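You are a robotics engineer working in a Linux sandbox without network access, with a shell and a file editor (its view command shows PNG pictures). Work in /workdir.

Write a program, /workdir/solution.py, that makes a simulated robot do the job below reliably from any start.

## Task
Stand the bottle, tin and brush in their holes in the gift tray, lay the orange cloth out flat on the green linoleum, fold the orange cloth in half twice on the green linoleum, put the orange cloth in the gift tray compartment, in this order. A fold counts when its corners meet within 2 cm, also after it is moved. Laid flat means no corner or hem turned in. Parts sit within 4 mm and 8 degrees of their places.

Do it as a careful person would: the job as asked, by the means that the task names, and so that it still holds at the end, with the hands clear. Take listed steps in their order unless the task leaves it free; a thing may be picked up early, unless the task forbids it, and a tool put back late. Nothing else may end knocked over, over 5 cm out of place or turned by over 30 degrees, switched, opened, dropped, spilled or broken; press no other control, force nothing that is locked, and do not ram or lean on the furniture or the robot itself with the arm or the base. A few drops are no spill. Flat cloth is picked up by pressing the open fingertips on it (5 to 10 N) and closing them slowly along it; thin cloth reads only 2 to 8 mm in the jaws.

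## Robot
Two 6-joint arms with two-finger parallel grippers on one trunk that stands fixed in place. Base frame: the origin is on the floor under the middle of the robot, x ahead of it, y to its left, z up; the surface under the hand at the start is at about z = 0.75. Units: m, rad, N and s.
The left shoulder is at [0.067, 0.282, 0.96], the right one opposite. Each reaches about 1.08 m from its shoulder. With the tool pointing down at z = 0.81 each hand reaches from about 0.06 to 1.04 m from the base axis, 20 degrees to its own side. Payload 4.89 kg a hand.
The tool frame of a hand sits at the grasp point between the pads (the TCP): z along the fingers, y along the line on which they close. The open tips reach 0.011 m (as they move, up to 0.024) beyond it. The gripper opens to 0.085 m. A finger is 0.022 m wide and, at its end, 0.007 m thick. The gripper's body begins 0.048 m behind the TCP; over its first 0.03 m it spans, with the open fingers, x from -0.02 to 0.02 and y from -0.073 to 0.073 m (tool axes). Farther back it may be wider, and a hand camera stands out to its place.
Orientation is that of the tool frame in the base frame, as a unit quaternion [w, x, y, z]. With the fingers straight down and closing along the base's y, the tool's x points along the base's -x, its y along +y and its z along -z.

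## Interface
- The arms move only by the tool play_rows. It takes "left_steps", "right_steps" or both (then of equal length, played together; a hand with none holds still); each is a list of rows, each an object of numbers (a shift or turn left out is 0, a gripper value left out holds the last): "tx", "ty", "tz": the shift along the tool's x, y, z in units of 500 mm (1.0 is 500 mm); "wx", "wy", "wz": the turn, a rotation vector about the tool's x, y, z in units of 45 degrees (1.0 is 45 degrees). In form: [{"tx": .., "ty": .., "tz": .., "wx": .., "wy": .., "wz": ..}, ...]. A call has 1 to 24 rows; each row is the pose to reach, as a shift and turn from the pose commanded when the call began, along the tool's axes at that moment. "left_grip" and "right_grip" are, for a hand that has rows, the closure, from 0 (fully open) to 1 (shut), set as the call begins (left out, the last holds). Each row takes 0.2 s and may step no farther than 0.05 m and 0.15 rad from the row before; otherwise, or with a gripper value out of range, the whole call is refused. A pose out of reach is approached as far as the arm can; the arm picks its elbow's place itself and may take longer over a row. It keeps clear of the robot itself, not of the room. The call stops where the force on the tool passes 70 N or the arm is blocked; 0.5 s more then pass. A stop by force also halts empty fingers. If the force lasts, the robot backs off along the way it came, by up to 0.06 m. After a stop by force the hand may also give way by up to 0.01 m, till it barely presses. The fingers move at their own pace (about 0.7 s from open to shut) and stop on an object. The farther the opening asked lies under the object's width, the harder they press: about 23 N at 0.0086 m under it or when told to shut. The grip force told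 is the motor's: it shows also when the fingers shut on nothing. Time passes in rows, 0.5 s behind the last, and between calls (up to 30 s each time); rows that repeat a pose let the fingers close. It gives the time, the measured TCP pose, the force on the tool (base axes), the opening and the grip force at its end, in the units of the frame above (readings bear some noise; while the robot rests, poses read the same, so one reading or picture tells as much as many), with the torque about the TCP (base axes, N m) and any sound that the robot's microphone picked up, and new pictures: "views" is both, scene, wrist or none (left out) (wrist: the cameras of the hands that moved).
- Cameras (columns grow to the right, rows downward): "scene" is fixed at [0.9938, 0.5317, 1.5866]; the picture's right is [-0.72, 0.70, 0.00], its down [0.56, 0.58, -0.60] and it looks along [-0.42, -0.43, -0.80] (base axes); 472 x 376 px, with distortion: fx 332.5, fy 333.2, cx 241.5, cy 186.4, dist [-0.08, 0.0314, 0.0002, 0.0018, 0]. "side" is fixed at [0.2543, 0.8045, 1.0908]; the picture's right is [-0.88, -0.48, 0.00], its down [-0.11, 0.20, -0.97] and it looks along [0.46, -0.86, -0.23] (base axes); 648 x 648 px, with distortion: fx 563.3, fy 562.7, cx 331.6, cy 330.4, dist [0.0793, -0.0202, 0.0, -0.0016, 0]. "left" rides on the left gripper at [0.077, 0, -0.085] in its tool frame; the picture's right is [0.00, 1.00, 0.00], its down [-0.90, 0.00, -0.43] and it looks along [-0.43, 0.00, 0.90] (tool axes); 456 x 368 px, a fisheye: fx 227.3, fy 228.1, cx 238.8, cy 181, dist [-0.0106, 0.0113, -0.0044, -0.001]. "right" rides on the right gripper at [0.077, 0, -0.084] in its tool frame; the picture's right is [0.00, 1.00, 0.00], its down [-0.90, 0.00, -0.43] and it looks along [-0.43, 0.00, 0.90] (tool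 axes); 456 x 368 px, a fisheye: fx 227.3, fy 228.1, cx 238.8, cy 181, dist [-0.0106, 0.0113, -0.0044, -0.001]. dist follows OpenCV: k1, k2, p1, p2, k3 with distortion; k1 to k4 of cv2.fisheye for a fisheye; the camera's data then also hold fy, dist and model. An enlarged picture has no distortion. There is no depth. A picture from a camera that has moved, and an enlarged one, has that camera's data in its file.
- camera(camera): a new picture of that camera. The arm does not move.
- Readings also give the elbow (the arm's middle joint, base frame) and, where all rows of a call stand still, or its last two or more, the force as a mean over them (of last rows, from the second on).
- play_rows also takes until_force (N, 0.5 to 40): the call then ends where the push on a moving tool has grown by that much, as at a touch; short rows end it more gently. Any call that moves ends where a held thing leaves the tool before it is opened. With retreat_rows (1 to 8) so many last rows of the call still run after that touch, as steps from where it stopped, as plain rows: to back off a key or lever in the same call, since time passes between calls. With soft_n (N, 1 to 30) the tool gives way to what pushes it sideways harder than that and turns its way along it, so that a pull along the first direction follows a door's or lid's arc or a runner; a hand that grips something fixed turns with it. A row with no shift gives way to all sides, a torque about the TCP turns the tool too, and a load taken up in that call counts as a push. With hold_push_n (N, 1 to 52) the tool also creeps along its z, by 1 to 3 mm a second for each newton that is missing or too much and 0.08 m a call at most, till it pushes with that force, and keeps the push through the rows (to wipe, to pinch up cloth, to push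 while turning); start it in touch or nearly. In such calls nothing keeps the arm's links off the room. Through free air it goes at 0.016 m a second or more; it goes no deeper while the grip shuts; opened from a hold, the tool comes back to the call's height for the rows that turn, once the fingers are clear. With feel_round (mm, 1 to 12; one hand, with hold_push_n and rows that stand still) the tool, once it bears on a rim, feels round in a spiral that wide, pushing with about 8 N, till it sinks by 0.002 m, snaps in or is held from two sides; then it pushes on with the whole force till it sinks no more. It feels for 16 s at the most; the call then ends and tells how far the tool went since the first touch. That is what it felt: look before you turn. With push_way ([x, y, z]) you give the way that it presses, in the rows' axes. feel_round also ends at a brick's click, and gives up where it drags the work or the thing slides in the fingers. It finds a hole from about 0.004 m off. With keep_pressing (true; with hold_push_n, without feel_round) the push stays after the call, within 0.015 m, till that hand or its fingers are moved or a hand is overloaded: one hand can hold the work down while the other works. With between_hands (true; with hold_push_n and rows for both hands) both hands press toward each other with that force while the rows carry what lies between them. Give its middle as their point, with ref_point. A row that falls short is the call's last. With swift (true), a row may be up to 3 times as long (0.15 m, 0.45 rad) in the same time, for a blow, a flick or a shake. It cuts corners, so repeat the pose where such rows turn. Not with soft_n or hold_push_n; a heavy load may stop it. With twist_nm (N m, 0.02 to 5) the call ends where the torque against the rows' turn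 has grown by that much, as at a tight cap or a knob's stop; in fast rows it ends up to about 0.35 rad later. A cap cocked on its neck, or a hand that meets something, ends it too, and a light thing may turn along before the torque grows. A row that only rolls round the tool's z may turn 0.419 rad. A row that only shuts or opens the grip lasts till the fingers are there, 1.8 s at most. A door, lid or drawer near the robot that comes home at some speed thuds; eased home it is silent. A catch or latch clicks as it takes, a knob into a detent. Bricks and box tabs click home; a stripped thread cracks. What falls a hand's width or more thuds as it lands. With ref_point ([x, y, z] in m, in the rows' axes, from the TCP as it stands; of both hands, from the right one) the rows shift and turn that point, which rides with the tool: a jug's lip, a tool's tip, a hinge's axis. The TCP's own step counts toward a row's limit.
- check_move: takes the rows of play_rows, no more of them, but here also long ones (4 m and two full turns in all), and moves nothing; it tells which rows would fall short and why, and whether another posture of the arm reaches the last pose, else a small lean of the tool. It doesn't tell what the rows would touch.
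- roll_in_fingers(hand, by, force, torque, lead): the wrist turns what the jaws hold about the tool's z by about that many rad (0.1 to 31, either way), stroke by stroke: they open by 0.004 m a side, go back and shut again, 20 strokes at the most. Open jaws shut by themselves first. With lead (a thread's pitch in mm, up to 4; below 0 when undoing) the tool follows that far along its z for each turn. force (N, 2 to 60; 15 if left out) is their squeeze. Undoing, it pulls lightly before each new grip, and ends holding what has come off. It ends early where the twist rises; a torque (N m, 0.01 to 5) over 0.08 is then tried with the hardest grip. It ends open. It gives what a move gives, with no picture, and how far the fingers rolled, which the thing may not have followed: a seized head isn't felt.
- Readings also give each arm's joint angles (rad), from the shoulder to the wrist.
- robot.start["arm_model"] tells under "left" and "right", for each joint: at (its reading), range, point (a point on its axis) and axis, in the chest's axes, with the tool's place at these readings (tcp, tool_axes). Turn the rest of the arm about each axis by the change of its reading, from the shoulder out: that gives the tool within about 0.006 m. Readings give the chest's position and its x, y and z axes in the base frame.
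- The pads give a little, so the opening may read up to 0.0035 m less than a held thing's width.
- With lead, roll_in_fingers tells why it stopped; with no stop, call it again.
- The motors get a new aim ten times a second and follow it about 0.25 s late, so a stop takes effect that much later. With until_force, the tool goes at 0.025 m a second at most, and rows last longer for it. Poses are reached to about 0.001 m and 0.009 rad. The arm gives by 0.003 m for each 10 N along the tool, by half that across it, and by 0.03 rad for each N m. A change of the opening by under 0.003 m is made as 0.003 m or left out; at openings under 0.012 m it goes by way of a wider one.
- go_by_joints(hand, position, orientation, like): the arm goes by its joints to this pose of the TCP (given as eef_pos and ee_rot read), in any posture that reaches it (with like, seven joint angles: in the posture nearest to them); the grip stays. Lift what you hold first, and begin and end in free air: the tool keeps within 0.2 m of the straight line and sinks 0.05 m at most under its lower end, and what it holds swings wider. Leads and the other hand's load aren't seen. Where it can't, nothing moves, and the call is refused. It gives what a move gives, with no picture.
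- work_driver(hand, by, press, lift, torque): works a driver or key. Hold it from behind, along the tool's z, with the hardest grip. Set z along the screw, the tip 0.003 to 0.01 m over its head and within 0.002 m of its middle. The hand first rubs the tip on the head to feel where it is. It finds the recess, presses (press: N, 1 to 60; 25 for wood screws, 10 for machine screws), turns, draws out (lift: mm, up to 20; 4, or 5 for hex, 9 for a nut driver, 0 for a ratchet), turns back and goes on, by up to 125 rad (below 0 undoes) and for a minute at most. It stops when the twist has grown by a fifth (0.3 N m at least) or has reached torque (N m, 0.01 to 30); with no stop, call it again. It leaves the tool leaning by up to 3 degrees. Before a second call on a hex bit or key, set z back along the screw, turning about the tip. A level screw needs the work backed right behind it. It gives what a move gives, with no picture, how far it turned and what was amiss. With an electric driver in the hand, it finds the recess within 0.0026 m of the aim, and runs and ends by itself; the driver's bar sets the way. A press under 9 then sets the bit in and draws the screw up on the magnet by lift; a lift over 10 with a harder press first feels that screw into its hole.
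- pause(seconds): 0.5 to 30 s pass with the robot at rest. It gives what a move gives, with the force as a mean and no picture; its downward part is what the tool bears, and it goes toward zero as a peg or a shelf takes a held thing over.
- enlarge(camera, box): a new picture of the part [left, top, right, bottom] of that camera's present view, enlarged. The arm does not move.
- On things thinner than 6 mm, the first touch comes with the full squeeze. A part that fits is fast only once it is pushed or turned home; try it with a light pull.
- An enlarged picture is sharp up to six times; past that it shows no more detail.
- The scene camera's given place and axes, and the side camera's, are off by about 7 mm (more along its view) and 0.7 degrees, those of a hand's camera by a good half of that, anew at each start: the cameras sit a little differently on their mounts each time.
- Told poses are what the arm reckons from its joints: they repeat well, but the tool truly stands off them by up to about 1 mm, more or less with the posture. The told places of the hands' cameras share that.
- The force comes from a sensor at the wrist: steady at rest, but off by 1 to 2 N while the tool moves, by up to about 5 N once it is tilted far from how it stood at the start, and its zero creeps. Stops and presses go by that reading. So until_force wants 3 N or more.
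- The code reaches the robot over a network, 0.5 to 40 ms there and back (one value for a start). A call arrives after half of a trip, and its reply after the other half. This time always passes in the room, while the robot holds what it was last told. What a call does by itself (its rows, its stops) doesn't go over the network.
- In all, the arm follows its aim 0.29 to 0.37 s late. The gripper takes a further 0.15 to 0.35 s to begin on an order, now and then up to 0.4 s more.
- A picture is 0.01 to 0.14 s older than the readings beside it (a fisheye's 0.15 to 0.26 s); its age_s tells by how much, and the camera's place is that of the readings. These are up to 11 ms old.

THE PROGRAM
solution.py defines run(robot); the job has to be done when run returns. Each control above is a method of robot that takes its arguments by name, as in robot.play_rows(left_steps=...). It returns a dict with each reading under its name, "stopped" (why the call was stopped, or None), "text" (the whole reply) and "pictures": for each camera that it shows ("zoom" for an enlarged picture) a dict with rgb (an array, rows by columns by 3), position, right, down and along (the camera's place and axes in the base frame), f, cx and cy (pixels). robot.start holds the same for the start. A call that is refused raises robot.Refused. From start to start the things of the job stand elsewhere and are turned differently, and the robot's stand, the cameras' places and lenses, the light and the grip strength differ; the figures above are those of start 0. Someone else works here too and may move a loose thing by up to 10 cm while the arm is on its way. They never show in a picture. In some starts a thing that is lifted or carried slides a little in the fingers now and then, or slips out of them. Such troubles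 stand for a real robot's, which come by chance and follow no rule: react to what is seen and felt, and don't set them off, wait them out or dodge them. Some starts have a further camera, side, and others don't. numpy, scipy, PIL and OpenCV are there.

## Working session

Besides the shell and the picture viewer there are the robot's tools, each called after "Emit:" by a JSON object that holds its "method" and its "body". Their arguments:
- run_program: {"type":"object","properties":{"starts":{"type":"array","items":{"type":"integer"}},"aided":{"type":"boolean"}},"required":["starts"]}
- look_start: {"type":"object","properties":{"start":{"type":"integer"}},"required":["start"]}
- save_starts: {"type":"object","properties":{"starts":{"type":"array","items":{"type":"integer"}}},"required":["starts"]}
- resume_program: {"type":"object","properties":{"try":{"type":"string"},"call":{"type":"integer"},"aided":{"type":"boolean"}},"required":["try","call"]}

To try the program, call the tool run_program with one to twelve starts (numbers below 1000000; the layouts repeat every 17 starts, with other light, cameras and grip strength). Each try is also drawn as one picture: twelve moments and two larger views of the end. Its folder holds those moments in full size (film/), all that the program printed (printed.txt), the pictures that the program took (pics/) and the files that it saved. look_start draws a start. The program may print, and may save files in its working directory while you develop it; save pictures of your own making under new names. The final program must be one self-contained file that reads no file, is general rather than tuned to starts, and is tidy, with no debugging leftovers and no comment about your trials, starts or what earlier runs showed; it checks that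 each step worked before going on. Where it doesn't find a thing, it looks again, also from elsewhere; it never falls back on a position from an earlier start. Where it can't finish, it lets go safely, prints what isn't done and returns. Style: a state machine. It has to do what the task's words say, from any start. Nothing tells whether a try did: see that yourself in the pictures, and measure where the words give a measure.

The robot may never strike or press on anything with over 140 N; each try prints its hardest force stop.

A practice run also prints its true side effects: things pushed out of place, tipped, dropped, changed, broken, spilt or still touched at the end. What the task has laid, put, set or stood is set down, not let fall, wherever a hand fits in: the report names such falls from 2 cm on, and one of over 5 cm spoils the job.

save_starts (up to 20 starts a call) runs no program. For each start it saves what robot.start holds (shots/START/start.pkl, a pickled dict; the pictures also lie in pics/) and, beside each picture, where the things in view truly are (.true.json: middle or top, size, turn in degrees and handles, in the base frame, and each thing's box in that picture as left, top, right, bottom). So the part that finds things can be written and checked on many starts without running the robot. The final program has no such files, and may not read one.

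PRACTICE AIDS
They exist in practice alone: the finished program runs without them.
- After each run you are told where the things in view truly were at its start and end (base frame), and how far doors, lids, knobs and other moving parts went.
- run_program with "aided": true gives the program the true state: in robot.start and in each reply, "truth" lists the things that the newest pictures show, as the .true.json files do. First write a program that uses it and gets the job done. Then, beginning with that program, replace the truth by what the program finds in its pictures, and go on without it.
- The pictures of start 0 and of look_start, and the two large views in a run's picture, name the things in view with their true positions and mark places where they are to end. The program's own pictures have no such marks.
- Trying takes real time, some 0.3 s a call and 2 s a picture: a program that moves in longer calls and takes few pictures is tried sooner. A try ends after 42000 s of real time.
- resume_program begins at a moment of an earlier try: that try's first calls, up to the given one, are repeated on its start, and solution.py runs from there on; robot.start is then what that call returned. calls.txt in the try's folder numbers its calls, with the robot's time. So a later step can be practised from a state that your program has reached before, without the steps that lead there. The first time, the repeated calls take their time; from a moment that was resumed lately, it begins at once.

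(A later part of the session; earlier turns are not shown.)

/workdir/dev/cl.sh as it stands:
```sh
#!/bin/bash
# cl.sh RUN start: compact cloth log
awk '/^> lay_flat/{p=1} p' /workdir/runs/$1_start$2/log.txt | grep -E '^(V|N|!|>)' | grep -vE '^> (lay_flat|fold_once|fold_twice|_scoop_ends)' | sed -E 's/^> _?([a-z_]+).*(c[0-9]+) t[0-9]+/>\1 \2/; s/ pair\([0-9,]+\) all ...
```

View /workdir/dev/m.png

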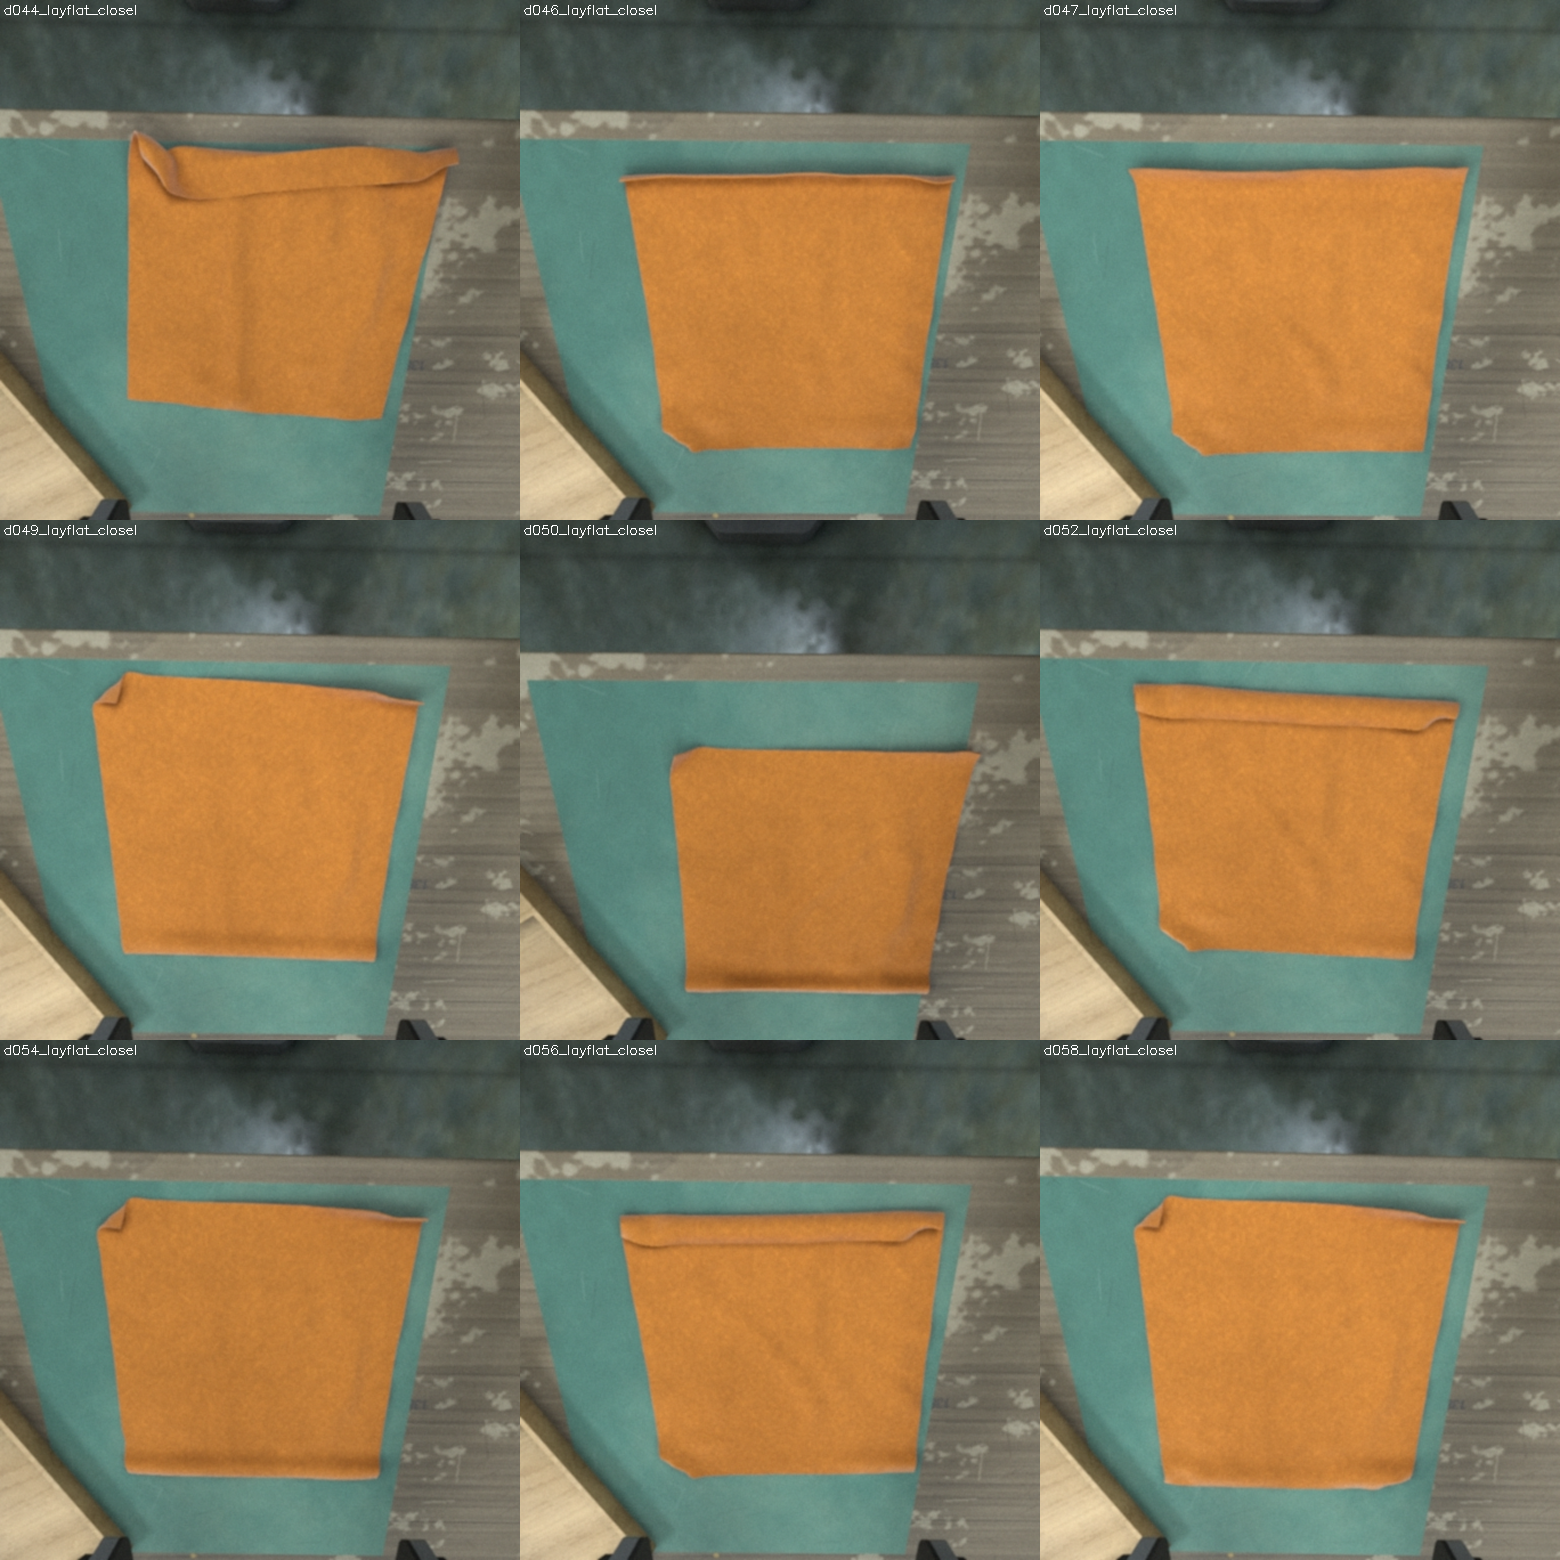

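```bash
cd /workdir/dev; export PYTHONPATH=$PYTHONPATH:/workdir/dev:/workdir; ls ../runs | sed 's/_start.*//' | uniq -c | tr '\n' ' '; echo; for s in 63 64 65 66 67 68 69 70 71 72 73 74; do echo "== $s"; ./cl.sh 028 $s | cut -c1-190 | head -22; done
```

```text
      1 002       1 003       4 004       1 005       1 006      12 007       1 008      10 009      12 010       1 011       1 012       1 013       1 014       1 015       1 016       1 017       1 018       1 019       1 020       1 021       1 022       1 023       1 024      12 025      12 026       6 027      12 028       1 029       1 030       1 031       6 032 
== 63

V #42 lo0.21 top69 z(1,1,1,27) a0.188 s(82,191,73,217) c(3,36,11,1) b29  >glide c86
V #43 lo0.20 top58 z(1,1,1,22) a0.184 s(178,65,195,84) c(30,13,9,4) b24  >lay_roughly c94 N l(818,179) f2.2 (34, 2) w2.5 N r(760,18) f4.4 (42, 3) w2.0
V #45 lo0.76 top38 z(1,1,1,1) a0.725 s(250,201,267,229) c(1,7,1,6) b12  >lay_roughly c118 N l(895,246) f3.8 (35, 1) w2.5 N r(867,51) f3.5 (74, 0) w3.1
V #47 lo0.74 top34 z(1,3,6,1) a0.703 s(219,259,245,215) c(20,8,6,3) b17  >glide c142
V #48 lo0.75 top35 z(1,3,6,1) a0.713 s(228,262,245,214) c(23,6,7,5) b20  >lay_by_hem c150 N l(867,271) f0.0 (29, 2) w8.1 r(887,30) f0.0 (31, 3) w2.8
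V #50 lo0.97 top15 z(4,1,6,14) a0.940 s(267,273,273,273) c(5,0,15,2) b11  >smooth c165
V #51 lo0.97 top14 z(1,1,2,13) a0.932 s(268,271,271,272) c(3,1,15,3) b11  >lay_by_hem c177 N l(873,204) f0.0 (30, 1) w2.5 r(873,-31) f0.0 (30, 0) w2.8
V #53 lo0.98 top12 z(8,12,8,1) a0.938 s(269,273,271,271) c(1,6,0,14) b11  >smooth c192
V #54 lo0.99 top18 z(5,18,5,1) a0.946 s(271,273,271,273) c(1,3,1,7) b5  >fold c204 >glide c204
V #55 lo0.99 top16 z(2,16,6,2) a0.937 s(268,271,269,273) c(1,3,1,4) b3  >glide c212
V #56 lo0.98 top16 z(0,16,6,2) a0.939 s(268,271,270,273) c(1,3,0,4) b3 
V #60 lo0.52 top12 z(10,3,1,2) a0.484 s(135,276,137,277) c(3,1,4,2) b3  >fold c235 >glide c235
V #61 lo0.51 top12 z(10,3,1,2) a0.483 s(275,135,275,137) c(1,2,2,3) b5  >glide c243
V #62 lo0.52 top12 z(10,-1,-4,2) a0.480 s(274,135,273,137) c(4,2,1,5) b4 
V #66 lo0.27 top16 z(3,9,10,1) pair(4,3) all(12,11) a0.252 s(139,141,137,141) c(2,4,2,3) b2  >stow c265 >glide c265
V #67 lo0.27 top17 z(3,8,10,1) pair(4,4) all(12,11) a0.250 s(137,141,138,139) c(4,3,1,3) b2  >glide c272 >slide c277 >scoop_corner c288 >lay_in c294 >tidy_up c300
V #72 lo0.27 top23 z(11,16,18,6) pair(9,7) all(16,10) a0.245 s(138,136,140,136) c(2,2,6,2) b4  >stands c303 >measure c303 >stands c306 >measure c306 >stands c309 >measure c309
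== 64

V #83 lo0.24 top62 z(4,1,1,13) a0.220 s(144,163,119,153) c(1,2,4,36) b49  >glide c180
V #84 lo0.24 top46 z(1,1,1,1) a0.239 s(169,172,146,159) c(2,3,12,64) b67  >lay_roughly c188 N l(779,167) f0.4 (36, 2) w1.9 N r(715,-9) f1.0 (51, 3) w9.3
V #87 lo0.93 top21 z(1,3,4,1) a0.902 s(247,270,274,258) c(3,0,4,5) b10 hid
V #88 lo0.93 top21 z(1,3,4,1) a0.894 s(247,270,271,258) c(4,1,4,4) b7  >glide c216
V #89 lo0.97 top11 z(1,3,3,6) a0.932 s(266,273,270,269) c(3,0,4,3) b4  >smooth c223
V #90 lo0.98 top8 z(1,3,4,7) a0.938 s(271,270,268,273) c(2,1,4,1) b3  >lay_by_hem c235 N l(827,204) f0.0 (31, 1) w2.8 r(814,-40) f0.0 (33, 0) w2.8
V #92 lo0.95 top17 z(17,14,1,1) a0.915 s(262,272,262,272) c(2,4,1,2) b7  >smooth c250
V #93 lo0.98 top13 z(6,13,1,1) a0.935 s(267,273,271,270) c(3,2,0,1) b6  >lay_by_hem c262 N l(841,237) f0.0 (33, 2) w2.8 r(842,-11) f0.0 (31, 3) w2.5
V #95 lo0.97 top15 z(1,1,14,14) a0.930 s(264,276,262,275) c(6,0,3,3) b6  >smooth c277
V #96 lo0.90 top14 z(1,1,12,14) a0.872 s(262,264,258,266) c(5,0,1,2) b6  >lay_by_hem c289 N l(823,208) f0.0 (33, 1) w2.8 r(820,-30) f0.0 (33, 0) w2.8
V #98 lo0.92 top16 z(16,14,1,2) a0.897 s(260,270,258,271) c(1,4,4,1) b7  >lay_by_hem c304 N l(839,219) f0.0 (33, 2) w2.8 r(837,-26) f0.0 (32, 3) w2.5
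V #100 lo0.95 top15 z(1,1,13,14) a0.912 s(259,273,260,274) c(1,1,2,2) b3  >smooth c319
V #101 lo0.58 top41 z(1,1,13,5) a0.517 s(180,238,225,203) c(49,8,1,11) b53 hid
V #102 lo0.58 top41 z(1,1,13,5) a0.546 s(175,236,238,215) c(57,15,8,7) b48  >glide c333
V #103 lo0.67 top37 z(1,1,13,3) a0.639 s(177,258,227,232) c(28,5,6,1) b28  >lay_by_hem c341 N l(794,217) f0.0 (31, 1) w2.5 r(828,-32) f0.0 (30, 0) w2.8 ! LIMIT lay_flat #104
== 65

V #47 lo0.20 top64 z(1,1,1,16) a0.187 s(61,220,69,227) c(4,12,14,10) b33  >glide c96
V #48 lo0.20 top57 z(1,1,1,3) a0.186 s(202,63,223,61) c(10,8,3,0) b38  >lay_roughly c106 N l(791,15) f1.8 (37, 2) w2.0 N r(692,-131) f4.8 (37, 3) w3.7
V #51 lo0.95 top20 z(1,2,1,7) a0.909 s(264,269,274,260) c(4,1,6,6) b6 hid
V #52 lo0.95 top20 z(1,2,1,7) a0.905 s(264,269,272,260) c(4,1,5,4) b6  >glide c134
V #53 lo0.95 top13 z(1,2,4,1) a0.917 s(267,272,268,266) c(8,0,5,4) b8  >smooth c141
V #54 lo0.99 top7 z(1,2,3,1) a0.948 s(274,273,272,274) c(4,1,4,1) b3  >glide c153
V #55 lo0.98 top8 z(1,2,3,1) a0.935 s(272,270,268,273) c(4,1,3,1) b3  >lay_by_hem c160 N l(845,89) f0.0 (32, 1) w2.7 r(846,-155) f0.0 (34, 0) w2.4
V #57 lo0.98 top14 z(10,14,1,11) a0.941 s(273,273,269,273) c(2,2,2,6) b5  >fold c175 >glide c175
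V #58 lo0.89 top20 z(10,14,1,10) a0.862 s(252,270,242,274) c(4,2,2,4) b8  >glide c182
V #59 lo0.81 top30 z(10,14,1,10) a0.781 s(230,270,218,273) c(4,2,2,4) b12  >glide c190
V #60 lo0.79 top15 z(10,14,1,11) a0.750 s(222,271,211,274) c(2,2,2,6) b6 
V #64 lo0.51 top13 z(10,4,1,11) a0.485 s(136,277,135,277) c(1,3,5,4) b3  >fold c212 >glide c212
V #65 lo0.51 top13 z(10,4,1,10) a0.482 s(276,136,277,136) c(3,1,3,4) b5  >glide c219
V #66 lo0.50 top13 z(11,3,-4,11) a0.484 s(277,136,276,137) c(5,1,3,5) b5  >glide c226
V #67 lo0.51 top13 z(11,2,-6,11) a0.481 s(275,136,275,136) c(5,1,4,5) b6 
V #71 lo0.26 top25 z(6,11,15,5) pair(9,8) all(12,8) a0.251 s(137,141,137,141) c(4,2,3,3) b6  >stow c248 >glide c248
V #72 lo0.27 top25 z(6,11,14,5) pair(9,8) all(11,8) a0.250 s(136,143,136,143) c(3,2,4,5) b3  >glide c255 >slide c260 >scoop_corner c271 >lay_in c277 >tidy_up c283
V #77 lo0.27 top30 z(19,22,26,20) pair(8,7) all(12,12) a0.250 s(136,143,137,148) c(11,1,6,14) b12  >stands c286 >measure c286 >stands c289 >measure c289 >stands c292 >measure c292
== 66

V #43 lo0.27 top44 z(1,1,1,1) a0.266 s(97,204,119,226) c(3,34,19,14) b33  >glide c88
V #44 lo0.28 top35 z(1,1,1,1) a0.264 s(106,193,113,221) c(5,42,17,15) b37  >lay_roughly c95 N l(764,127) f0.4 (36, 2) w2.1 N r(787,-53) f0.8 (36, 3) w2.5
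V #47 lo0.87 top33 z(1,2,-11,12) a0.823 s(231,271,260,256) c(3,1,5,12) b22 hid
V #48 lo0.87 top33 z(1,2,-11,12) a0.829 s(239,271,264,254) c(9,1,5,13) b30  >glide c123
V #49 lo0.94 top19 z(1,2,2,17) a0.896 s(260,271,266,263) c(16,1,5,4) b12  >lay_by_hem c130 N l(874,159) f0.0 (34, 1) w2.5 r(860,-86) f0.0 (30, 0) w2.5
V #51 lo0.98 top15 z(10,15,1,1) a0.936 s(268,274,269,271) c(0,16,4,5) b11  >smooth c145
V #52 lo0.99 top14 z(9,14,1,1) a0.946 s(270,274,270,274) c(1,16,4,3) b12  >lay_by_hem c157 N l(874,201) f0.0 (32, 2) w2.1 r(879,-35) f0.0 (30, 3) w2.5
V #54 lo0.98 top13 z(2,1,13,10) a0.945 s(271,273,269,272) c(18,2,4,1) b13  >smooth c172
V #55 lo0.99 top16 z(2,1,6,16) a0.963 s(273,275,273,276) c(5,0,3,1) b3  >fold c184 >glide c184
V #56 lo1.00 top14 z(2,1,5,14) a0.949 s(270,272,270,276) c(4,1,2,1) b3 
V #60 lo0.52 top10 z(1,1,7,4) a0.485 s(136,276,136,277) c(2,3,2,3) b2  >fold c207 >glide c207
V #61 lo0.51 top11 z(2,1,7,4) a0.485 s(275,136,275,136) c(3,2,3,1) b3  >glide c215
V #62 lo0.52 top10 z(2,0,6,4) a0.484 s(275,136,274,137) c(4,1,3,1) b3 
V #66 lo0.27 top23 z(1,19,12,4) pair(7,4) all(19,7) a0.249 s(137,138,137,141) c(3,1,2,2) b6  >stow c238 >glide c238
V #67 lo0.27 top22 z(1,19,12,4) pair(7,3) all(19,7) a0.249 s(137,142,137,140) c(1,1,4,3) b3  >glide c245 >slide c250 >scoop_corner c261 >lay_in c267 >tidy_up c273
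V #72 lo0.27 top25 z(7,25,18,11) pair(8,5) all(23,14) a0.254 s(144,138,146,136) c(2,1,13,4) b11  >stands c276 >measure c276 >stands c279 >measure c279 >stands c282 >measure c282
== 67

V #64 lo0.25 top49 z(1,1,1,1) a0.237 s(95,185,104,225) c(8,36,17,12) b35  >glide c150
V #65 lo0.26 top45 z(1,1,1,1) a0.251 s(200,139,171,116) c(7,5,10,43) b45  >lay_roughly c157 N l(750,21) f1.5 (1, 2) w0.0 ! the cloth is not in the fingers. #65 >let_go c164
V #66 lo0.26 top45 z(1,1,1,1) a0.251 s(201,137,174,112) c(7,6,11,40) b43  >lay_roughly c167 N l(749,18) f1.7 (41, 2) w1.9 N r(774,-139) f0.8 (39, 3) w2.4
V #69 lo0.93 top34 z(3,1,6,10) a0.897 s(261,271,274,248) c(3,2,5,4) b11 hid
V #70 lo0.93 top34 z(3,1,6,10) a0.890 s(260,271,273,247) c(4,2,5,3) b6  >glide c195
V #71 lo0.93 top29 z(3,1,6,11) a0.906 s(259,273,270,256) c(4,0,5,3) b9  >smooth c203
V #72 lo1.00 top17 z(3,2,4,17) a0.973 s(277,276,276,278) c(16,0,2,2) b13  >lay_by_hem c215 N l(857,84) f0.0 (30, 1) w2.4 r(854,-166) f0.0 (31, 0) w1.9
V #74 lo0.97 top13 z(9,13,1,1) a0.953 s(272,277,272,274) c(0,16,3,10) b11  >smooth c230
V #75 lo0.92 top14 z(6,13,1,1) a0.901 s(262,268,267,267) c(2,13,3,7) b9  >lay_by_hem c243 N l(806,92) f0.0 (31, 2) w1.9 r(796,-143) f0.0 (40, 3) w2.4
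V #77 lo0.89 top20 z(8,1,3,19) a0.857 s(262,271,237,269) c(17,0,7,7) b14  >lay_by_hem c258 N l(820,82) f0.0 (31, 1) w2.9 r(821,-166) f0.0 (32, 0) w2.4
V #79 lo0.95 top15 z(7,14,1,1) a0.931 s(266,274,266,273) c(1,8,3,6) b6  >smooth c273
V #80 lo0.99 top15 z(3,15,1,1) a0.953 s(271,275,272,275) c(2,3,4,6) b5  >glide c285
V #81 lo0.95 top14 z(3,14,1,1) a0.944 s(270,274,268,274) c(3,4,3,7) b6  >fold c293 >glide c293
V #82 lo0.98 top14 z(2,14,1,1) a0.949 s(270,273,269,278) c(3,2,3,8) b6  >glide c301
V #83 lo0.98 top8 z(-7,8,1,1) a0.959 s(272,275,272,278) c(8,2,3,4) b5  >glide c308
V #84 lo0.98 top8 z(-13,-2,1,1) a0.944 s(269,274,269,276) c(10,2,3,3) b7 
V #88 lo0.51 top17 z(17,8,1,1) a0.493 s(137,278,136,278) c(2,1,1,3) b3  >fold c331 >glide c331
V #89 lo0.51 top15 z(15,7,1,1) a0.488 s(276,137,275,136) c(2,2,2,2) b3  >glide c339
V #90 lo0.49 top15 z(15,3,-5,1) a0.487 s(275,138,273,136) c(4,2,2,2) b5 
V #94 lo0.26 top16 z(9,12,15,1) pair(10,6) all(14,6) a0.255 s(141,140,139,142) c(2,2,2,2) b3  >stow c361 >glide c361
V #95 lo0.27 top16 z(7,11,14,1) pair(9,6) all(13,6) a0.256 s(141,142,141,139) c(3,3,1,1) b2  >glide c368 >slide c373 >scoop_corner c384 >lay_in c390 >tidy_up c396
== 68

V #43 lo0.21 top67 z(1,1,1,10) a0.205 s(77,196,82,221) c(3,21,12,13) b37  >glide c88
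V #44 lo0.22 top65 z(1,1,1,1) a0.204 s(92,178,76,208) c(8,36,14,7) b28  >lay_roughly c98 N l(730,239) f1.0 (36, 2) w2.0 N r(730,58) f3.2 (36, 3) w2.4
V #47 lo0.96 top11 z(1,8,1,8) a0.933 s(271,272,269,269) c(13,0,3,4) b9  >glide c124
V #48 lo0.96 top11 z(1,8,1,8) a0.931 s(270,273,268,269) c(13,1,2,4) b9  >smooth c132
V #49 lo1.00 top7 z(1,7,1,5) a0.971 s(276,275,275,276) c(3,1,0,2) b2  >glide c144
V #50 lo0.99 top7 z(1,7,1,4) a0.954 s(274,273,271,275) c(4,1,1,2) b2  >fold c152 >glide c152
V #51 lo1.00 top7 z(1,6,-4,3) a0.953 s(271,273,271,276) c(3,1,1,4) b3  >glide c160
V #52 lo1.00 top6 z(1,6,-5,2) a0.944 s(270,272,270,275) c(3,1,1,4) b3 
V #56 lo0.52 top11 z(1,2,2,7) a0.490 s(137,276,138,277) c(3,2,4,2) b3  >fold c183 >glide c183
V #57 lo0.51 top10 z(1,2,2,7) a0.486 s(276,137,275,137) c(1,2,2,3) b3  >glide c190
V #58 lo0.52 top8 z(1,1,1,7) a0.481 s(274,136,272,137) c(3,2,3,2) b3 
V #62 lo0.27 top17 z(1,8,7,7) pair(7,4) all(13,11) a0.252 s(137,141,137,141) c(3,0,4,1) b3  >stow c213 >glide c213
V #63 lo0.27 top17 z(1,9,7,7) pair(7,4) all(14,11) a0.251 s(138,141,137,142) c(1,1,3,2) b2  >glide c220 >slide c225 >scoop_corner c236 >lay_in c242 >tidy_up c247
V #68 lo0.27 top20 z(6,14,12,12) pair(6,2) all(13,11) a0.249 s(135,142,136,144) c(4,0,3,9) b7  >stands c250 >measure c250 >stands c253 >measure c253 >stands c256 >measure c256
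== 69

V #42 lo0.22 top61 z(1,1,1,26) a0.202 s(84,198,79,230) c(6,24,19,15) b40  >glide c86
V #43 lo0.22 top61 z(1,1,1,17) a0.211 s(150,169,125,156) c(12,3,1,57) b63  >lay_roughly c93 N l(741,132) f0.6 (36, 2) w1.6 N r(733,-59) f2.8 (36, 3) w2.0
V #46 lo0.92 top11 z(1,11,-21,-17) a0.836 s(239,270,246,267) c(1,1,5,1) b11 hid
V #47 lo0.92 top11 z(1,11,-22,-17) a0.843 s(240,270,248,267) c(2,1,4,2) b11  >glide c121
V #48 lo0.98 top16 z(1,11,2,16) a0.929 s(270,272,269,268) c(11,1,4,2) b7  >smooth c129
V #49 lo0.99 top15 z(1,9,3,15) a0.959 s(275,273,274,273) c(6,1,1,1) b4  >fold c141 >glide c141
V #50 lo0.99 top13 z(1,8,-3,13) a0.937 s(270,270,269,274) c(5,1,2,1) b3 
V #54 lo0.53 top12 z(1,2,4,3) a0.485 s(136,275,137,276) c(1,1,4,1) b4  >fold c164 >glide c164
V #55 lo0.51 top12 z(1,2,4,3) a0.482 s(273,136,273,137) c(1,1,2,4) b6  >glide c172
V #56 lo0.52 top12 z(1,0,2,3) a0.480 s(273,136,272,137) c(2,2,2,4) b6 
V #60 lo0.26 top23 z(1,5,4,3) pair(8,7) all(9,9) a0.248 s(136,138,136,141) c(3,0,2,2) b7  >stow c195 >glide c195
V #61 lo0.27 top23 z(1,5,4,3) pair(8,7) all(9,9) a0.248 s(137,142,136,140) c(1,1,2,2) b2  >glide c202 >slide c207 >scoop_corner c218 >lay_in c224 >tidy_up c229
V #66 lo0.26 top26 z(6,11,9,8) pair(7,7) all(11,10) a0.250 s(142,136,143,136) c(1,5,7,3) b5  >stands c232 >measure c232 >stands c235 >measure c235 >stands c238 >measure c238
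== 70

V #58 lo0.25 top43 z(20,1,1,26) a0.239 s(111,151,109,175) c(2,5,15,4) b26  >glide c118
V #59 lo0.25 top45 z(28,1,1,39) a0.244 s(116,150,112,180) c(8,5,14,1) b22  >lay_roughly c127 N l(809,179) f1.1 (42, 2) w2.2 N r(752,-7) f3.3 (59, 3) w2.2
V #61 lo0.70 top33 z(1,1,1,1) a0.682 s(215,227,264,218) c(3,19,6,7) b31  >lay_by_hem c151 N l(884,229) f0.0 (32, 1) w3.0 r(808,0) f0.0 (30, 0) w3.0
V #63 lo0.97 top14 z(12,14,1,6) a0.943 s(268,275,271,268) c(3,3,4,7) b5  >fold c166 >glide c166
V #64 lo0.96 top12 z(3,12,1,6) a0.938 s(263,271,270,274) c(1,4,5,7) b5 
V #68 lo0.51 top12 z(4,9,1,6) a0.489 s(136,277,135,279) c(2,2,2,2) b4  >fold c189 >glide c189
V #69 lo0.50 top12 z(4,8,1,5) a0.485 s(278,136,276,135) c(2,3,3,3) b3  >glide c196
V #70 lo0.51 top11 z(4,6,-5,5) a0.485 s(277,136,275,136) c(2,3,3,5) b3 
V #74 lo0.26 top21 z(3,9,12,3) pair(8,8) all(11,8) a0.253 s(139,141,136,142) c(2,3,1,3) b2  >stow c218 >glide c218
V #75 lo0.26 top21 z(2,8,12,3) pair(7,7) all(12,7) a0.253 s(139,142,140,140) c(4,2,1,2) b3  >glide c225 >scoop_corner c230 >lay_in c236 >tidy_up c242
V #77 lo0.26 top24 z(12,18,21,12) pair(5,5) all(11,7) a0.243 s(136,139,135,139) c(3,0,2,5) b3  >stands c245 >measure c245 >stands c248 >measure c248 >stands c251 >measure c251
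== 71

V #42 lo0.22 top62 z(1,1,1,1) a0.251 s(95,190,114,212) c(8,31,19,13) b30  >glide c85
V #43 lo0.24 top50 z(1,1,1,1) a0.252 s(95,181,109,210) c(7,26,14,14) b30  >lay_roughly c92 N l(713,233) f0.6 (36, 2) w1.6 N r(709,60) f2.1 (36, 3) w2.3
V #46 lo0.82 top22 z(2,3,3,14) a0.794 s(231,270,233,260) c(14,0,5,0) b11  >glide c118
V #47 lo0.86 top25 z(2,3,3,13) a0.833 s(254,273,230,268) c(12,1,5,1) b9  >lay_by_hem c126 N l(812,263) f0.0 (18, 1) w2.3 r(826,15) f0.0 (34, 0) w2.3
V #49 lo0.97 top20 z(6,20,1,1) a0.947 s(270,275,272,272) c(0,17,5,11) b12  >smooth c141
V #50 lo0.96 top14 z(7,14,1,1) a0.927 s(265,272,274,271) c(1,18,4,3) b13  >lay_by_hem c153 N l(822,296) f0.0 (30, 2) w2.3 r(809,65) f0.0 (30, 3) w2.9
V #52 lo0.96 top10 z(9,1,5,10) a0.941 s(271,275,269,272) c(19,2,4,1) b14  >smooth c168
V #53 lo1.00 top16 z(4,1,5,16) a0.961 s(273,275,273,275) c(2,1,4,1) b3  >fold c180 >glide c180
V #54 lo0.98 top15 z(4,1,-4,15) a0.949 s(271,273,268,276) c(1,0,4,3) b3  >glide c188
V #55 lo0.98 top15 z(4,1,-4,15) a0.942 s(270,272,267,275) c(1,0,4,3) b3 
V #59 lo0.52 top14 z(2,1,10,5) a0.490 s(137,278,136,277) c(3,3,4,1) b4  >fold c211 >glide c211
V #60 lo0.51 top13 z(2,1,10,5) a0.486 s(276,137,277,137) c(1,2,3,3) b2  >glide c219
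V #61 lo0.52 top13 z(3,-4,7,5) a0.485 s(275,136,276,137) c(2,3,3,5) b3 
V #65 lo0.26 top27 z(1,17,13,5) pair(8,7) all(18,13) a0.248 s(137,138,138,141) c(2,2,2,2) b3  >stow c242 >glide c242
V #66 lo0.27 top26 z(1,15,12,5) pair(9,8) all(17,13) a0.247 s(137,142,137,138) c(1,2,2,3) b3  >glide c249 >slide c254 >scoop_corner c265 >lay_in c271 >tidy_up c277
V #71 lo0.27 top29 z(6,18,16,11) pair(8,7) all(19,16) a0.250 s(137,141,137,144) c(2,1,2,11) b10  >stands c280 >measure c280 >stands c283 >measure c283 >stands c286 >measure c286
== 72

V #42 lo0.21 top68 z(1,1,1,30) a0.205 s(216,73,231,72) c(23,10,16,2) b39  >glide c85
V #43 lo0.20 top54 z(1,1,1,39) a0.191 s(217,71,223,55) c(8,9,12,6) b29  >lay_roughly c95 N l(790,107) f0.5 (37, 2) w1.9 N r(686,-28) f3.8 (36, 3) w3.6
V #45 lo0.78 top36 z(1,8,10,5) a0.752 s(226,264,257,218) c(1,7,1,11) b16  >lay_by_hem c119 N l(826,178) f0.0 (29, 1) w1.9 r(780,-68) f0.0 (31, 0) w2.9
V #47 lo0.96 top15 z(15,1,1,9) a0.931 s(266,273,268,270) c(0,1,6,4) b5  >smooth c134
V #48 lo0.99 top13 z(11,1,1,6) a0.950 s(271,274,271,275) c(0,0,5,2) b4  >fold c146 >glide c146
V #49 lo0.99 top8 z(3,-10,1,6) a0.942 s(272,271,270,275) c(2,1,5,10) b7 
V #53 lo0.50 top15 z(7,15,1,5) a0.486 s(135,275,136,278) c(3,1,0,3) b2  >fold c168 >glide c168
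V #54 lo0.51 top14 z(6,14,1,5) a0.483 s(276,136,274,136) c(2,2,1,3) b4  >glide c175
V #55 lo0.52 top11 z(6,10,-6,5) a0.479 s(274,135,273,136) c(5,2,1,2) b4 
V #59 lo0.27 top20 z(3,5,10,1) pair(5,4) all(10,5) a0.248 s(137,139,136,141) c(2,2,2,2) b5  >stow c197 >glide c197
V #60 lo0.27 top20 z(3,5,10,1) pair(5,5) all(10,5) a0.249 s(138,142,137,140) c(1,2,2,3) b3  >glide c204 >slide c209 >scoop_corner c220 >lay_in c226 >tidy_up c232
V #65 lo0.27 top24 z(14,16,20,15) pair(5,3) all(8,6) a0.245 s(138,136,142,136) c(1,0,9,8) b7  >stands c235 >measure c235 >stands c238 >measure c238 >stands c241 >measure c241
== 73

V #42 lo0.28 top46 z(1,1,1,1) a0.278 s(103,205,114,224) c(7,38,15,12) b37 hid
V #43 lo0.28 top46 z(1,1,1,1) a0.269 s(104,195,111,225) c(9,38,14,12) b38  >glide c88
V #44 lo0.28 top41 z(1,1,1,1) a0.271 s(191,158,167,139) c(2,15,8,64) b54  >lay_roughly c95 N l(741,227) f0.7 (36, 2) w1.9 N r(733,40) f1.0 (36, 3) w2.4
V #47 lo0.89 top24 z(1,4,10,2) a0.857 s(245,273,245,273) c(2,1,4,1) b4  >glide c121
V #48 lo0.88 top24 z(1,4,10,2) a0.848 s(244,274,242,270) c(1,1,4,1) b3  >lay_by_hem c129 N l(844,287) f0.0 (31, 1) w2.4 r(829,39) f0.0 (29, 0) w2.9
V #50 lo0.90 top19 z(10,4,1,11) a0.865 s(244,278,245,273) c(0,0,0,5) b4  >lay_by_hem c144 N l(813,284) f0.0 (30, 2) w3.2 r(813,32) f0.0 (32, 3) w9.6
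V #52 lo0.86 top14 z(1,6,6,2) a0.825 s(236,273,234,276) c(1,3,4,3) b3  >lay_by_hem c159 N l(810,278) f0.0 (34, 1) w2.4 r(807,32) f0.0 (32, 0) w2.9
V #54 lo0.97 top15 z(15,4,3,1) a0.952 s(268,276,272,274) c(2,16,2,5) b11  >smooth c174
V #55 lo1.00 top9 z(9,1,3,1) a0.968 s(275,276,274,275) c(0,16,0,1) b11  >lay_by_hem c186 N l(848,273) f0.0 (33, 2) w2.4 r(850,34) f0.0 (30, 3) w2.4
V #57 lo0.98 top15 z(1,4,15,7) a0.958 s(273,276,270,276) c(18,1,1,7) b13  >smooth c201
V #58 lo1.00 top17 z(1,4,9,17) a0.974 s(275,277,274,276) c(8,1,0,1) b5  >fold c213 >glide c213
V #59 lo1.00 top15 z(1,4,8,15) a0.962 s(271,275,271,277) c(6,0,0,0) b5 
V #63 lo0.52 top12 z(1,2,6,3) a0.496 s(137,279,138,279) c(2,3,1,4) b3  >fold c235 >glide c235
V #64 lo0.51 top11 z(1,2,5,3) a0.492 s(278,137,279,137) c(2,1,4,1) b4  >glide c242
V #65 lo0.53 top10 z(1,-2,4,3) a0.489 s(276,137,276,138) c(3,1,4,1) b4 
V #69 lo0.27 top19 z(1,15,12,3) pair(6,6) all(15,6) a0.253 s(139,139,139,142) c(3,2,1,2) b3  >stow c264 >glide c264
V #70 lo0.27 top18 z(1,12,9,3) pair(6,5) all(11,5) a0.252 s(139,142,139,140) c(2,1,3,3) b2  >glide c271 >slide c276 >scoop_corner c287 >lay_in c293 >tidy_up c299
V #75 lo0.26 top25 z(6,19,16,9) pair(4,3) all(14,5) a0.247 s(140,137,140,137) c(1,3,6,4) b5  >stands c302 >measure c302 >stands c305 >measure c305 >stands c308 >measure c308
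== 74

V #100 lo0.22 top65 z(1,1,1,15) a0.209 s(219,69,237,71) c(22,8,13,1) b39  >glide c225
V #101 lo0.23 top52 z(1,1,2,6) a0.228 s(181,85,227,96) c(26,12,9,4) b40  >lay_roughly c232 N l(782,217) f1.2 (36, 2) w2.0 N r(709,44) f3.0 (38, 3) w2.0
V #104 lo0.81 top21 z(1,2,2,2) a0.784 s(249,272,233,248) c(11,0,7,3) b32  >lay_by_hem c258 N l(787,306) f0.0 (21, 1) w2.4 r(806,57) f0.0 (31, 0) w2.4
V #106 lo0.95 top20 z(17,20,1,5) a0.940 s(266,274,269,275) c(1,4,5,9) b6  >smooth c273
V #107 lo0.99 top10 z(9,6,1,5) a0.970 s(276,277,276,276) c(1,3,4,1) b4  >fold c285 >glide c285
V #108 lo0.99 top9 z(7,6,1,4) a0.965 s(274,275,275,278) c(1,3,4,0) b4 
V #112 lo0.52 top12 z(5,7,1,4) a0.495 s(137,279,138,279) c(2,3,3,2) b3  >fold c308 >glide c308
V #113 lo0.51 top11 z(5,7,1,4) a0.493 s(277,138,277,139) c(2,1,2,3) b4  >glide c315
V #114 lo0.52 top11 z(5,3,-6,4) a0.492 s(277,137,276,138) c(3,2,2,4) b5 
V #118 lo0.26 top21 z(4,8,17,4) pair(9,4) all(14,4) a0.253 s(138,140,139,143) c(3,1,3,2) b3  >stow c337 >glide c337
V #119 lo0.27 top21 z(4,7,17,3) pair(10,4) all(15,5) a0.256 s(139,144,139,143) c(3,2,2,4) b3  >glide c344 >slide c349 >scoop_corner c360 >lay_in c366 >tidy_up c372
V #124 lo0.26 top24 z(12,15,24,10) pair(10,4) all(16,9) a0.247 s(139,137,143,136) c(2,0,10,5) b7  >stands c375 >measure c375 >stands c378 >measure c378 >stands c381 >measure c381
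```

```bash
cd /workdir/dev; cat xres.py xstow.py mk.sh; sed -n 1,12p ../runs/032_start66/calls.txt; grep -n "V #44" -B6 -A8 ../runs/032_start66/log.txt | cut -c1-220; wc -l ../runs/032_start66/calls.txt; awk 'NR>=135 && NR<=175' ../runs/032_start66/calls.txt | cut -c1-100
```

```text
def resumed(robot):
    if 'arm_model' not in robot.start: robot.start['arm_model']=_ARM
    robot.start.setdefault('chest position',[0,0,0.96])
    robot.start['pictures']={h:robot.camera(camera=h)['pictures'][h] for h in HANDS}
_mm=lambda v:'('+','.join('%d'%round(x*1000) for x in v)+')'
from PIL import Image
_N={'tray':'oak gift tray','bottle':'oil bottle','tin':'beeswax tin','brush':'wax brush'}
class Lab:
    def __init__(s,robot):
        resumed(robot); s.J=J=Job(robot); s.A=J.bench.arms; s.B=B=J.bench; s.TR={}; s.robot=robot
        for cam in('scene','right','left'):
            for t in s.A.call('camera',camera=cam)['truth']: s.TR[t['name']]=t
        t=s.TR['green linoleum']; B.lino=np.array(t.get('top',t.get('centre'))[:2]); B.edge=B.lino[0]-0.209
        for k,n in _N.items():
            t=s.TR[n]; B.things[k]=Pose(t['centre'],np.radians(t['yaw']),TABLE if k=='tray' else t['foot_top_z'][0])
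        B.things['chair']=Pose(B.lino+(-0.07,-0.66),-np.pi/2)
    def see(s,tag,cam='scene'):
        for t in s.A.call('camera',camera=cam)['truth']: s.TR[t['name']]=t
        c=np.array(s.TR['orange cloth']['own_corners']); d=np.linalg.norm(c[:,None]-c,axis=2); h=np.linalg.norm((c[:,None]-c)[...,:2],axis=2)
        print(tag,'z',_mm(c[:,2]-.75),'all',_mm((d.max(),h.max())),'top',round((s.TR['orange cloth']['top_z']-.75)*1000),_mm(s.B.things['tray'].local(c.mean(0))-COMPARTMENT[0])); return c
    def shot(s,name,xy,z=.77,half=60):
        cam='side' if s.side else 'scene'
        p=s.robot.camera(camera=cam)['pictures'][cam]; uv=project(p,at(xy,z))
        Image.fromarray(s.robot.enlarge(camera=cam,box=[int(v) for v in(*(uv-half),*(uv+half))])['pictures']['zoom']['rgb']).save(name+'.png')
    side=True
def stow(L,hang,land,short):
    F,A,C=L.J.folder,L.A,L.J.cloth; C.holding=['right']
    _,inward,rot,path=F.way_in(L.B.things)
    start,level=A.tips('right'),facing(AHEAD,hang,1)
    legs=((start+UP*0.02,A.rot('right')),(start+(0.05,0,0.11),facing(AHEAD,max(hang,.35),1)),(at(start+(0.12,0,0),path[0][2]),level))
    C.carry(*[dict(right=leg) for leg in legs],step=0.03,rest=5); L.shot('hang',A.tips('right'),A.tips('right')[2]-.06,110)
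    C.carry(dict(right=(path[0],rot)),step=0.03,rest=3)
    path[-1]=at(path[-1][:2]+inward*short,TRAY_FLOOR+land)
    C.carry(*[dict(right=(p,rot)) for p in path[1:]],step=0.025); L.shot('land',A.tips('right'))
    C.release(dict(right=-0.039*inward),0.016 if land<.02 else 0.006)
    L.B.travel(FULL_OPENING,right=L.B.overhead('right',L.B.things['tray'].xy,1.0)); c=L.see('end','right'); L.shot('end',c.mean(0),half=40)
def run(robot):
    L=Lab(robot); stow(L,*VARIANT)
#!/bin/bash
cd /workdir/dev; cat core.py calib.py things.py bench.py parts.py clothvis.py cloth.py lay.py fold.py job.py "$@" > ../solution.py; python3 -m py_compile ../solution.py; python3 -m pyflakes ../solution.py 2>/dev/null | head
1 0.1 s camera
2 0.1 s camera
3 0.2 s camera
4 2.3 s play_rows
5 2.6 s camera
6 2.6 s enlarge
7 2.6 s camera
8 2.7 s enlarge
9 4.6 s play_rows
10 4.9 s camera
11 4.9 s enlarge
12 5.0 s camera
181-    c118 163.8 15 {} l [0.642 0.19  0.764] F[ 2.4 -2.3  1. ] w1.5 r [ 0.64  -0.027  0.766] F[-0.4  1.7  1.1] w2.9  
182-    c119 165.1 1 {'left_grip': 0.82, 'right_grip': 0.82} l [0.642 0.19  0.764] F[ 2.6 -1.4  1.4] w14.8 r [ 0.64  -0.027  0.766] F[-0.5  0.8  0.9] w14.8  
183-    c120 166.4 3 {} l [0.605 0.19  0.769] F[ 2.7 -1.7  0.7] w14.8 r [ 0.604 -0.027  0.769] F[-0.6  0.6  0.6] w14.8  
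184-    c121 167.5 2 {} l [0.605 0.191 0.848] F[ 2.5 -1.1  0.7] w14.8 r [ 0.604 -0.027  0.849] F[-0.5  0.4  0.3] w14.8  
185-> lay_flat #43 c121 t168
186-    c122 170.0 4 {'left_grip': 0.0, 'right_grip': 0.0, 'swift': True} l [0.756 0.057 1.034] F[ 0.  -0.2  0.2] w85.1 r [ 0.589 -0.281  1.038] F[ 0.2  0.4 -0.2] w85.1  
187:V #44 lo0.85 top29 z(1,2,22,11) pair(233,232) all(364,364) a0.818 s(229,272,245,265) c(3,0,6,4) b6 
188-> _lay_by_hem (847,190) (827,-84) #44 c123 t170
189-    c124 172.5 6 {'left_grip': 0.54, 'right_grip': 0.54, 'swift': True} l [0.837 0.177 0.821] F[-0.1 -0.7  0.7] w39.1 r [ 0.818 -0.071  0.819] F[ 0.2 -0.3 -0.2] w38.8  
190-    c125 174.9 4 {} l [0.837 0.175 0.755] F[ 0.  -0.6  1.1] w39.1 r [ 0.817 -0.07   0.756] F[ 0.   0.3 -0.1] w38.8  
191-    c126 176.0 2 {'hold_push_n': 7} l [0.837 0.175 0.752] F[0.1 0.  1.4] w39.1 r [ 0.818 -0.07   0.751] F[-0.4 -0.4  2.6] w38.8  
192-    c127 177.7 2 {'left_grip': 0.77, 'right_grip': 0.77, 'hold_push_n': 7} l [0.828 0.175 0.751] F[ 0.6 -0.4  3.2] w19.2 r [ 0.808 -0.069  0.751] F[ 0.5 -0.6  4.6] w19.9  
193-    c128 179.5 2 {'left_grip': 1.0, 'right_grip': 1.0, 'hold_push_n': 7} l [0.818 0.175 0.751] F[ 0.9 -1.1  5.9] w2.5 r [ 0.798 -0.068  0.751] F[ 1.3 -0.6  6.1] w2.5  
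194-    c129 180.4 1 {} l [0.818 0.175 0.756] F[ 0.   0.  -0.2] w2.5 r [ 0.798 -0.069  0.756] F[ 0.5 -0.4 -0.3] w2.5  
195-N l(848,177) f0.0 (34, 1) w2.5 r(828,-71) f0.0 (32, 0) w2.5
262 ../runs/032_start66/calls.txt
135 191.7 s play_rows
136 192.7 s play_rows
137 194.7 s play_rows
138 195.0 s enlarge
139 197.3 s play_rows
140 199.6 s play_rows
141 200.8 s play_rows
142 202.5 s play_rows
143 203.8 s play_rows
144 204.9 s play_rows
145 206.8 s play_rows
146 209.1 s play_rows
147 210.3 s play_rows
148 212.0 s play_rows
149 213.3 s play_rows
150 214.4 s play_rows
151 216.6 s play_rows
152 216.9 s enlarge
153 219.9 s play_rows
154 222.3 s play_rows
155 223.4 s play_rows
156 224.6 s play_rows
157 226.4 s play_rows
158 227.3 s play_rows
159 230.2 s play_rows
160 232.1 s play_rows
161 232.1 s camera
162 235.6 s play_rows
163 236.9 s play_rows
164 238.2 s play_rows
165 239.2 s play_rows
166 241.2 s play_rows
167 241.5 s enlarge
168 243.6 s play_rows
169 245.9 s play_rows
170 247.2 s play_rows
171 248.8 s play_rows
172 250.1 s play_rows
173 251.2 s play_rows
174 253.1 s play_rows
175 255.4 s play_rows
```

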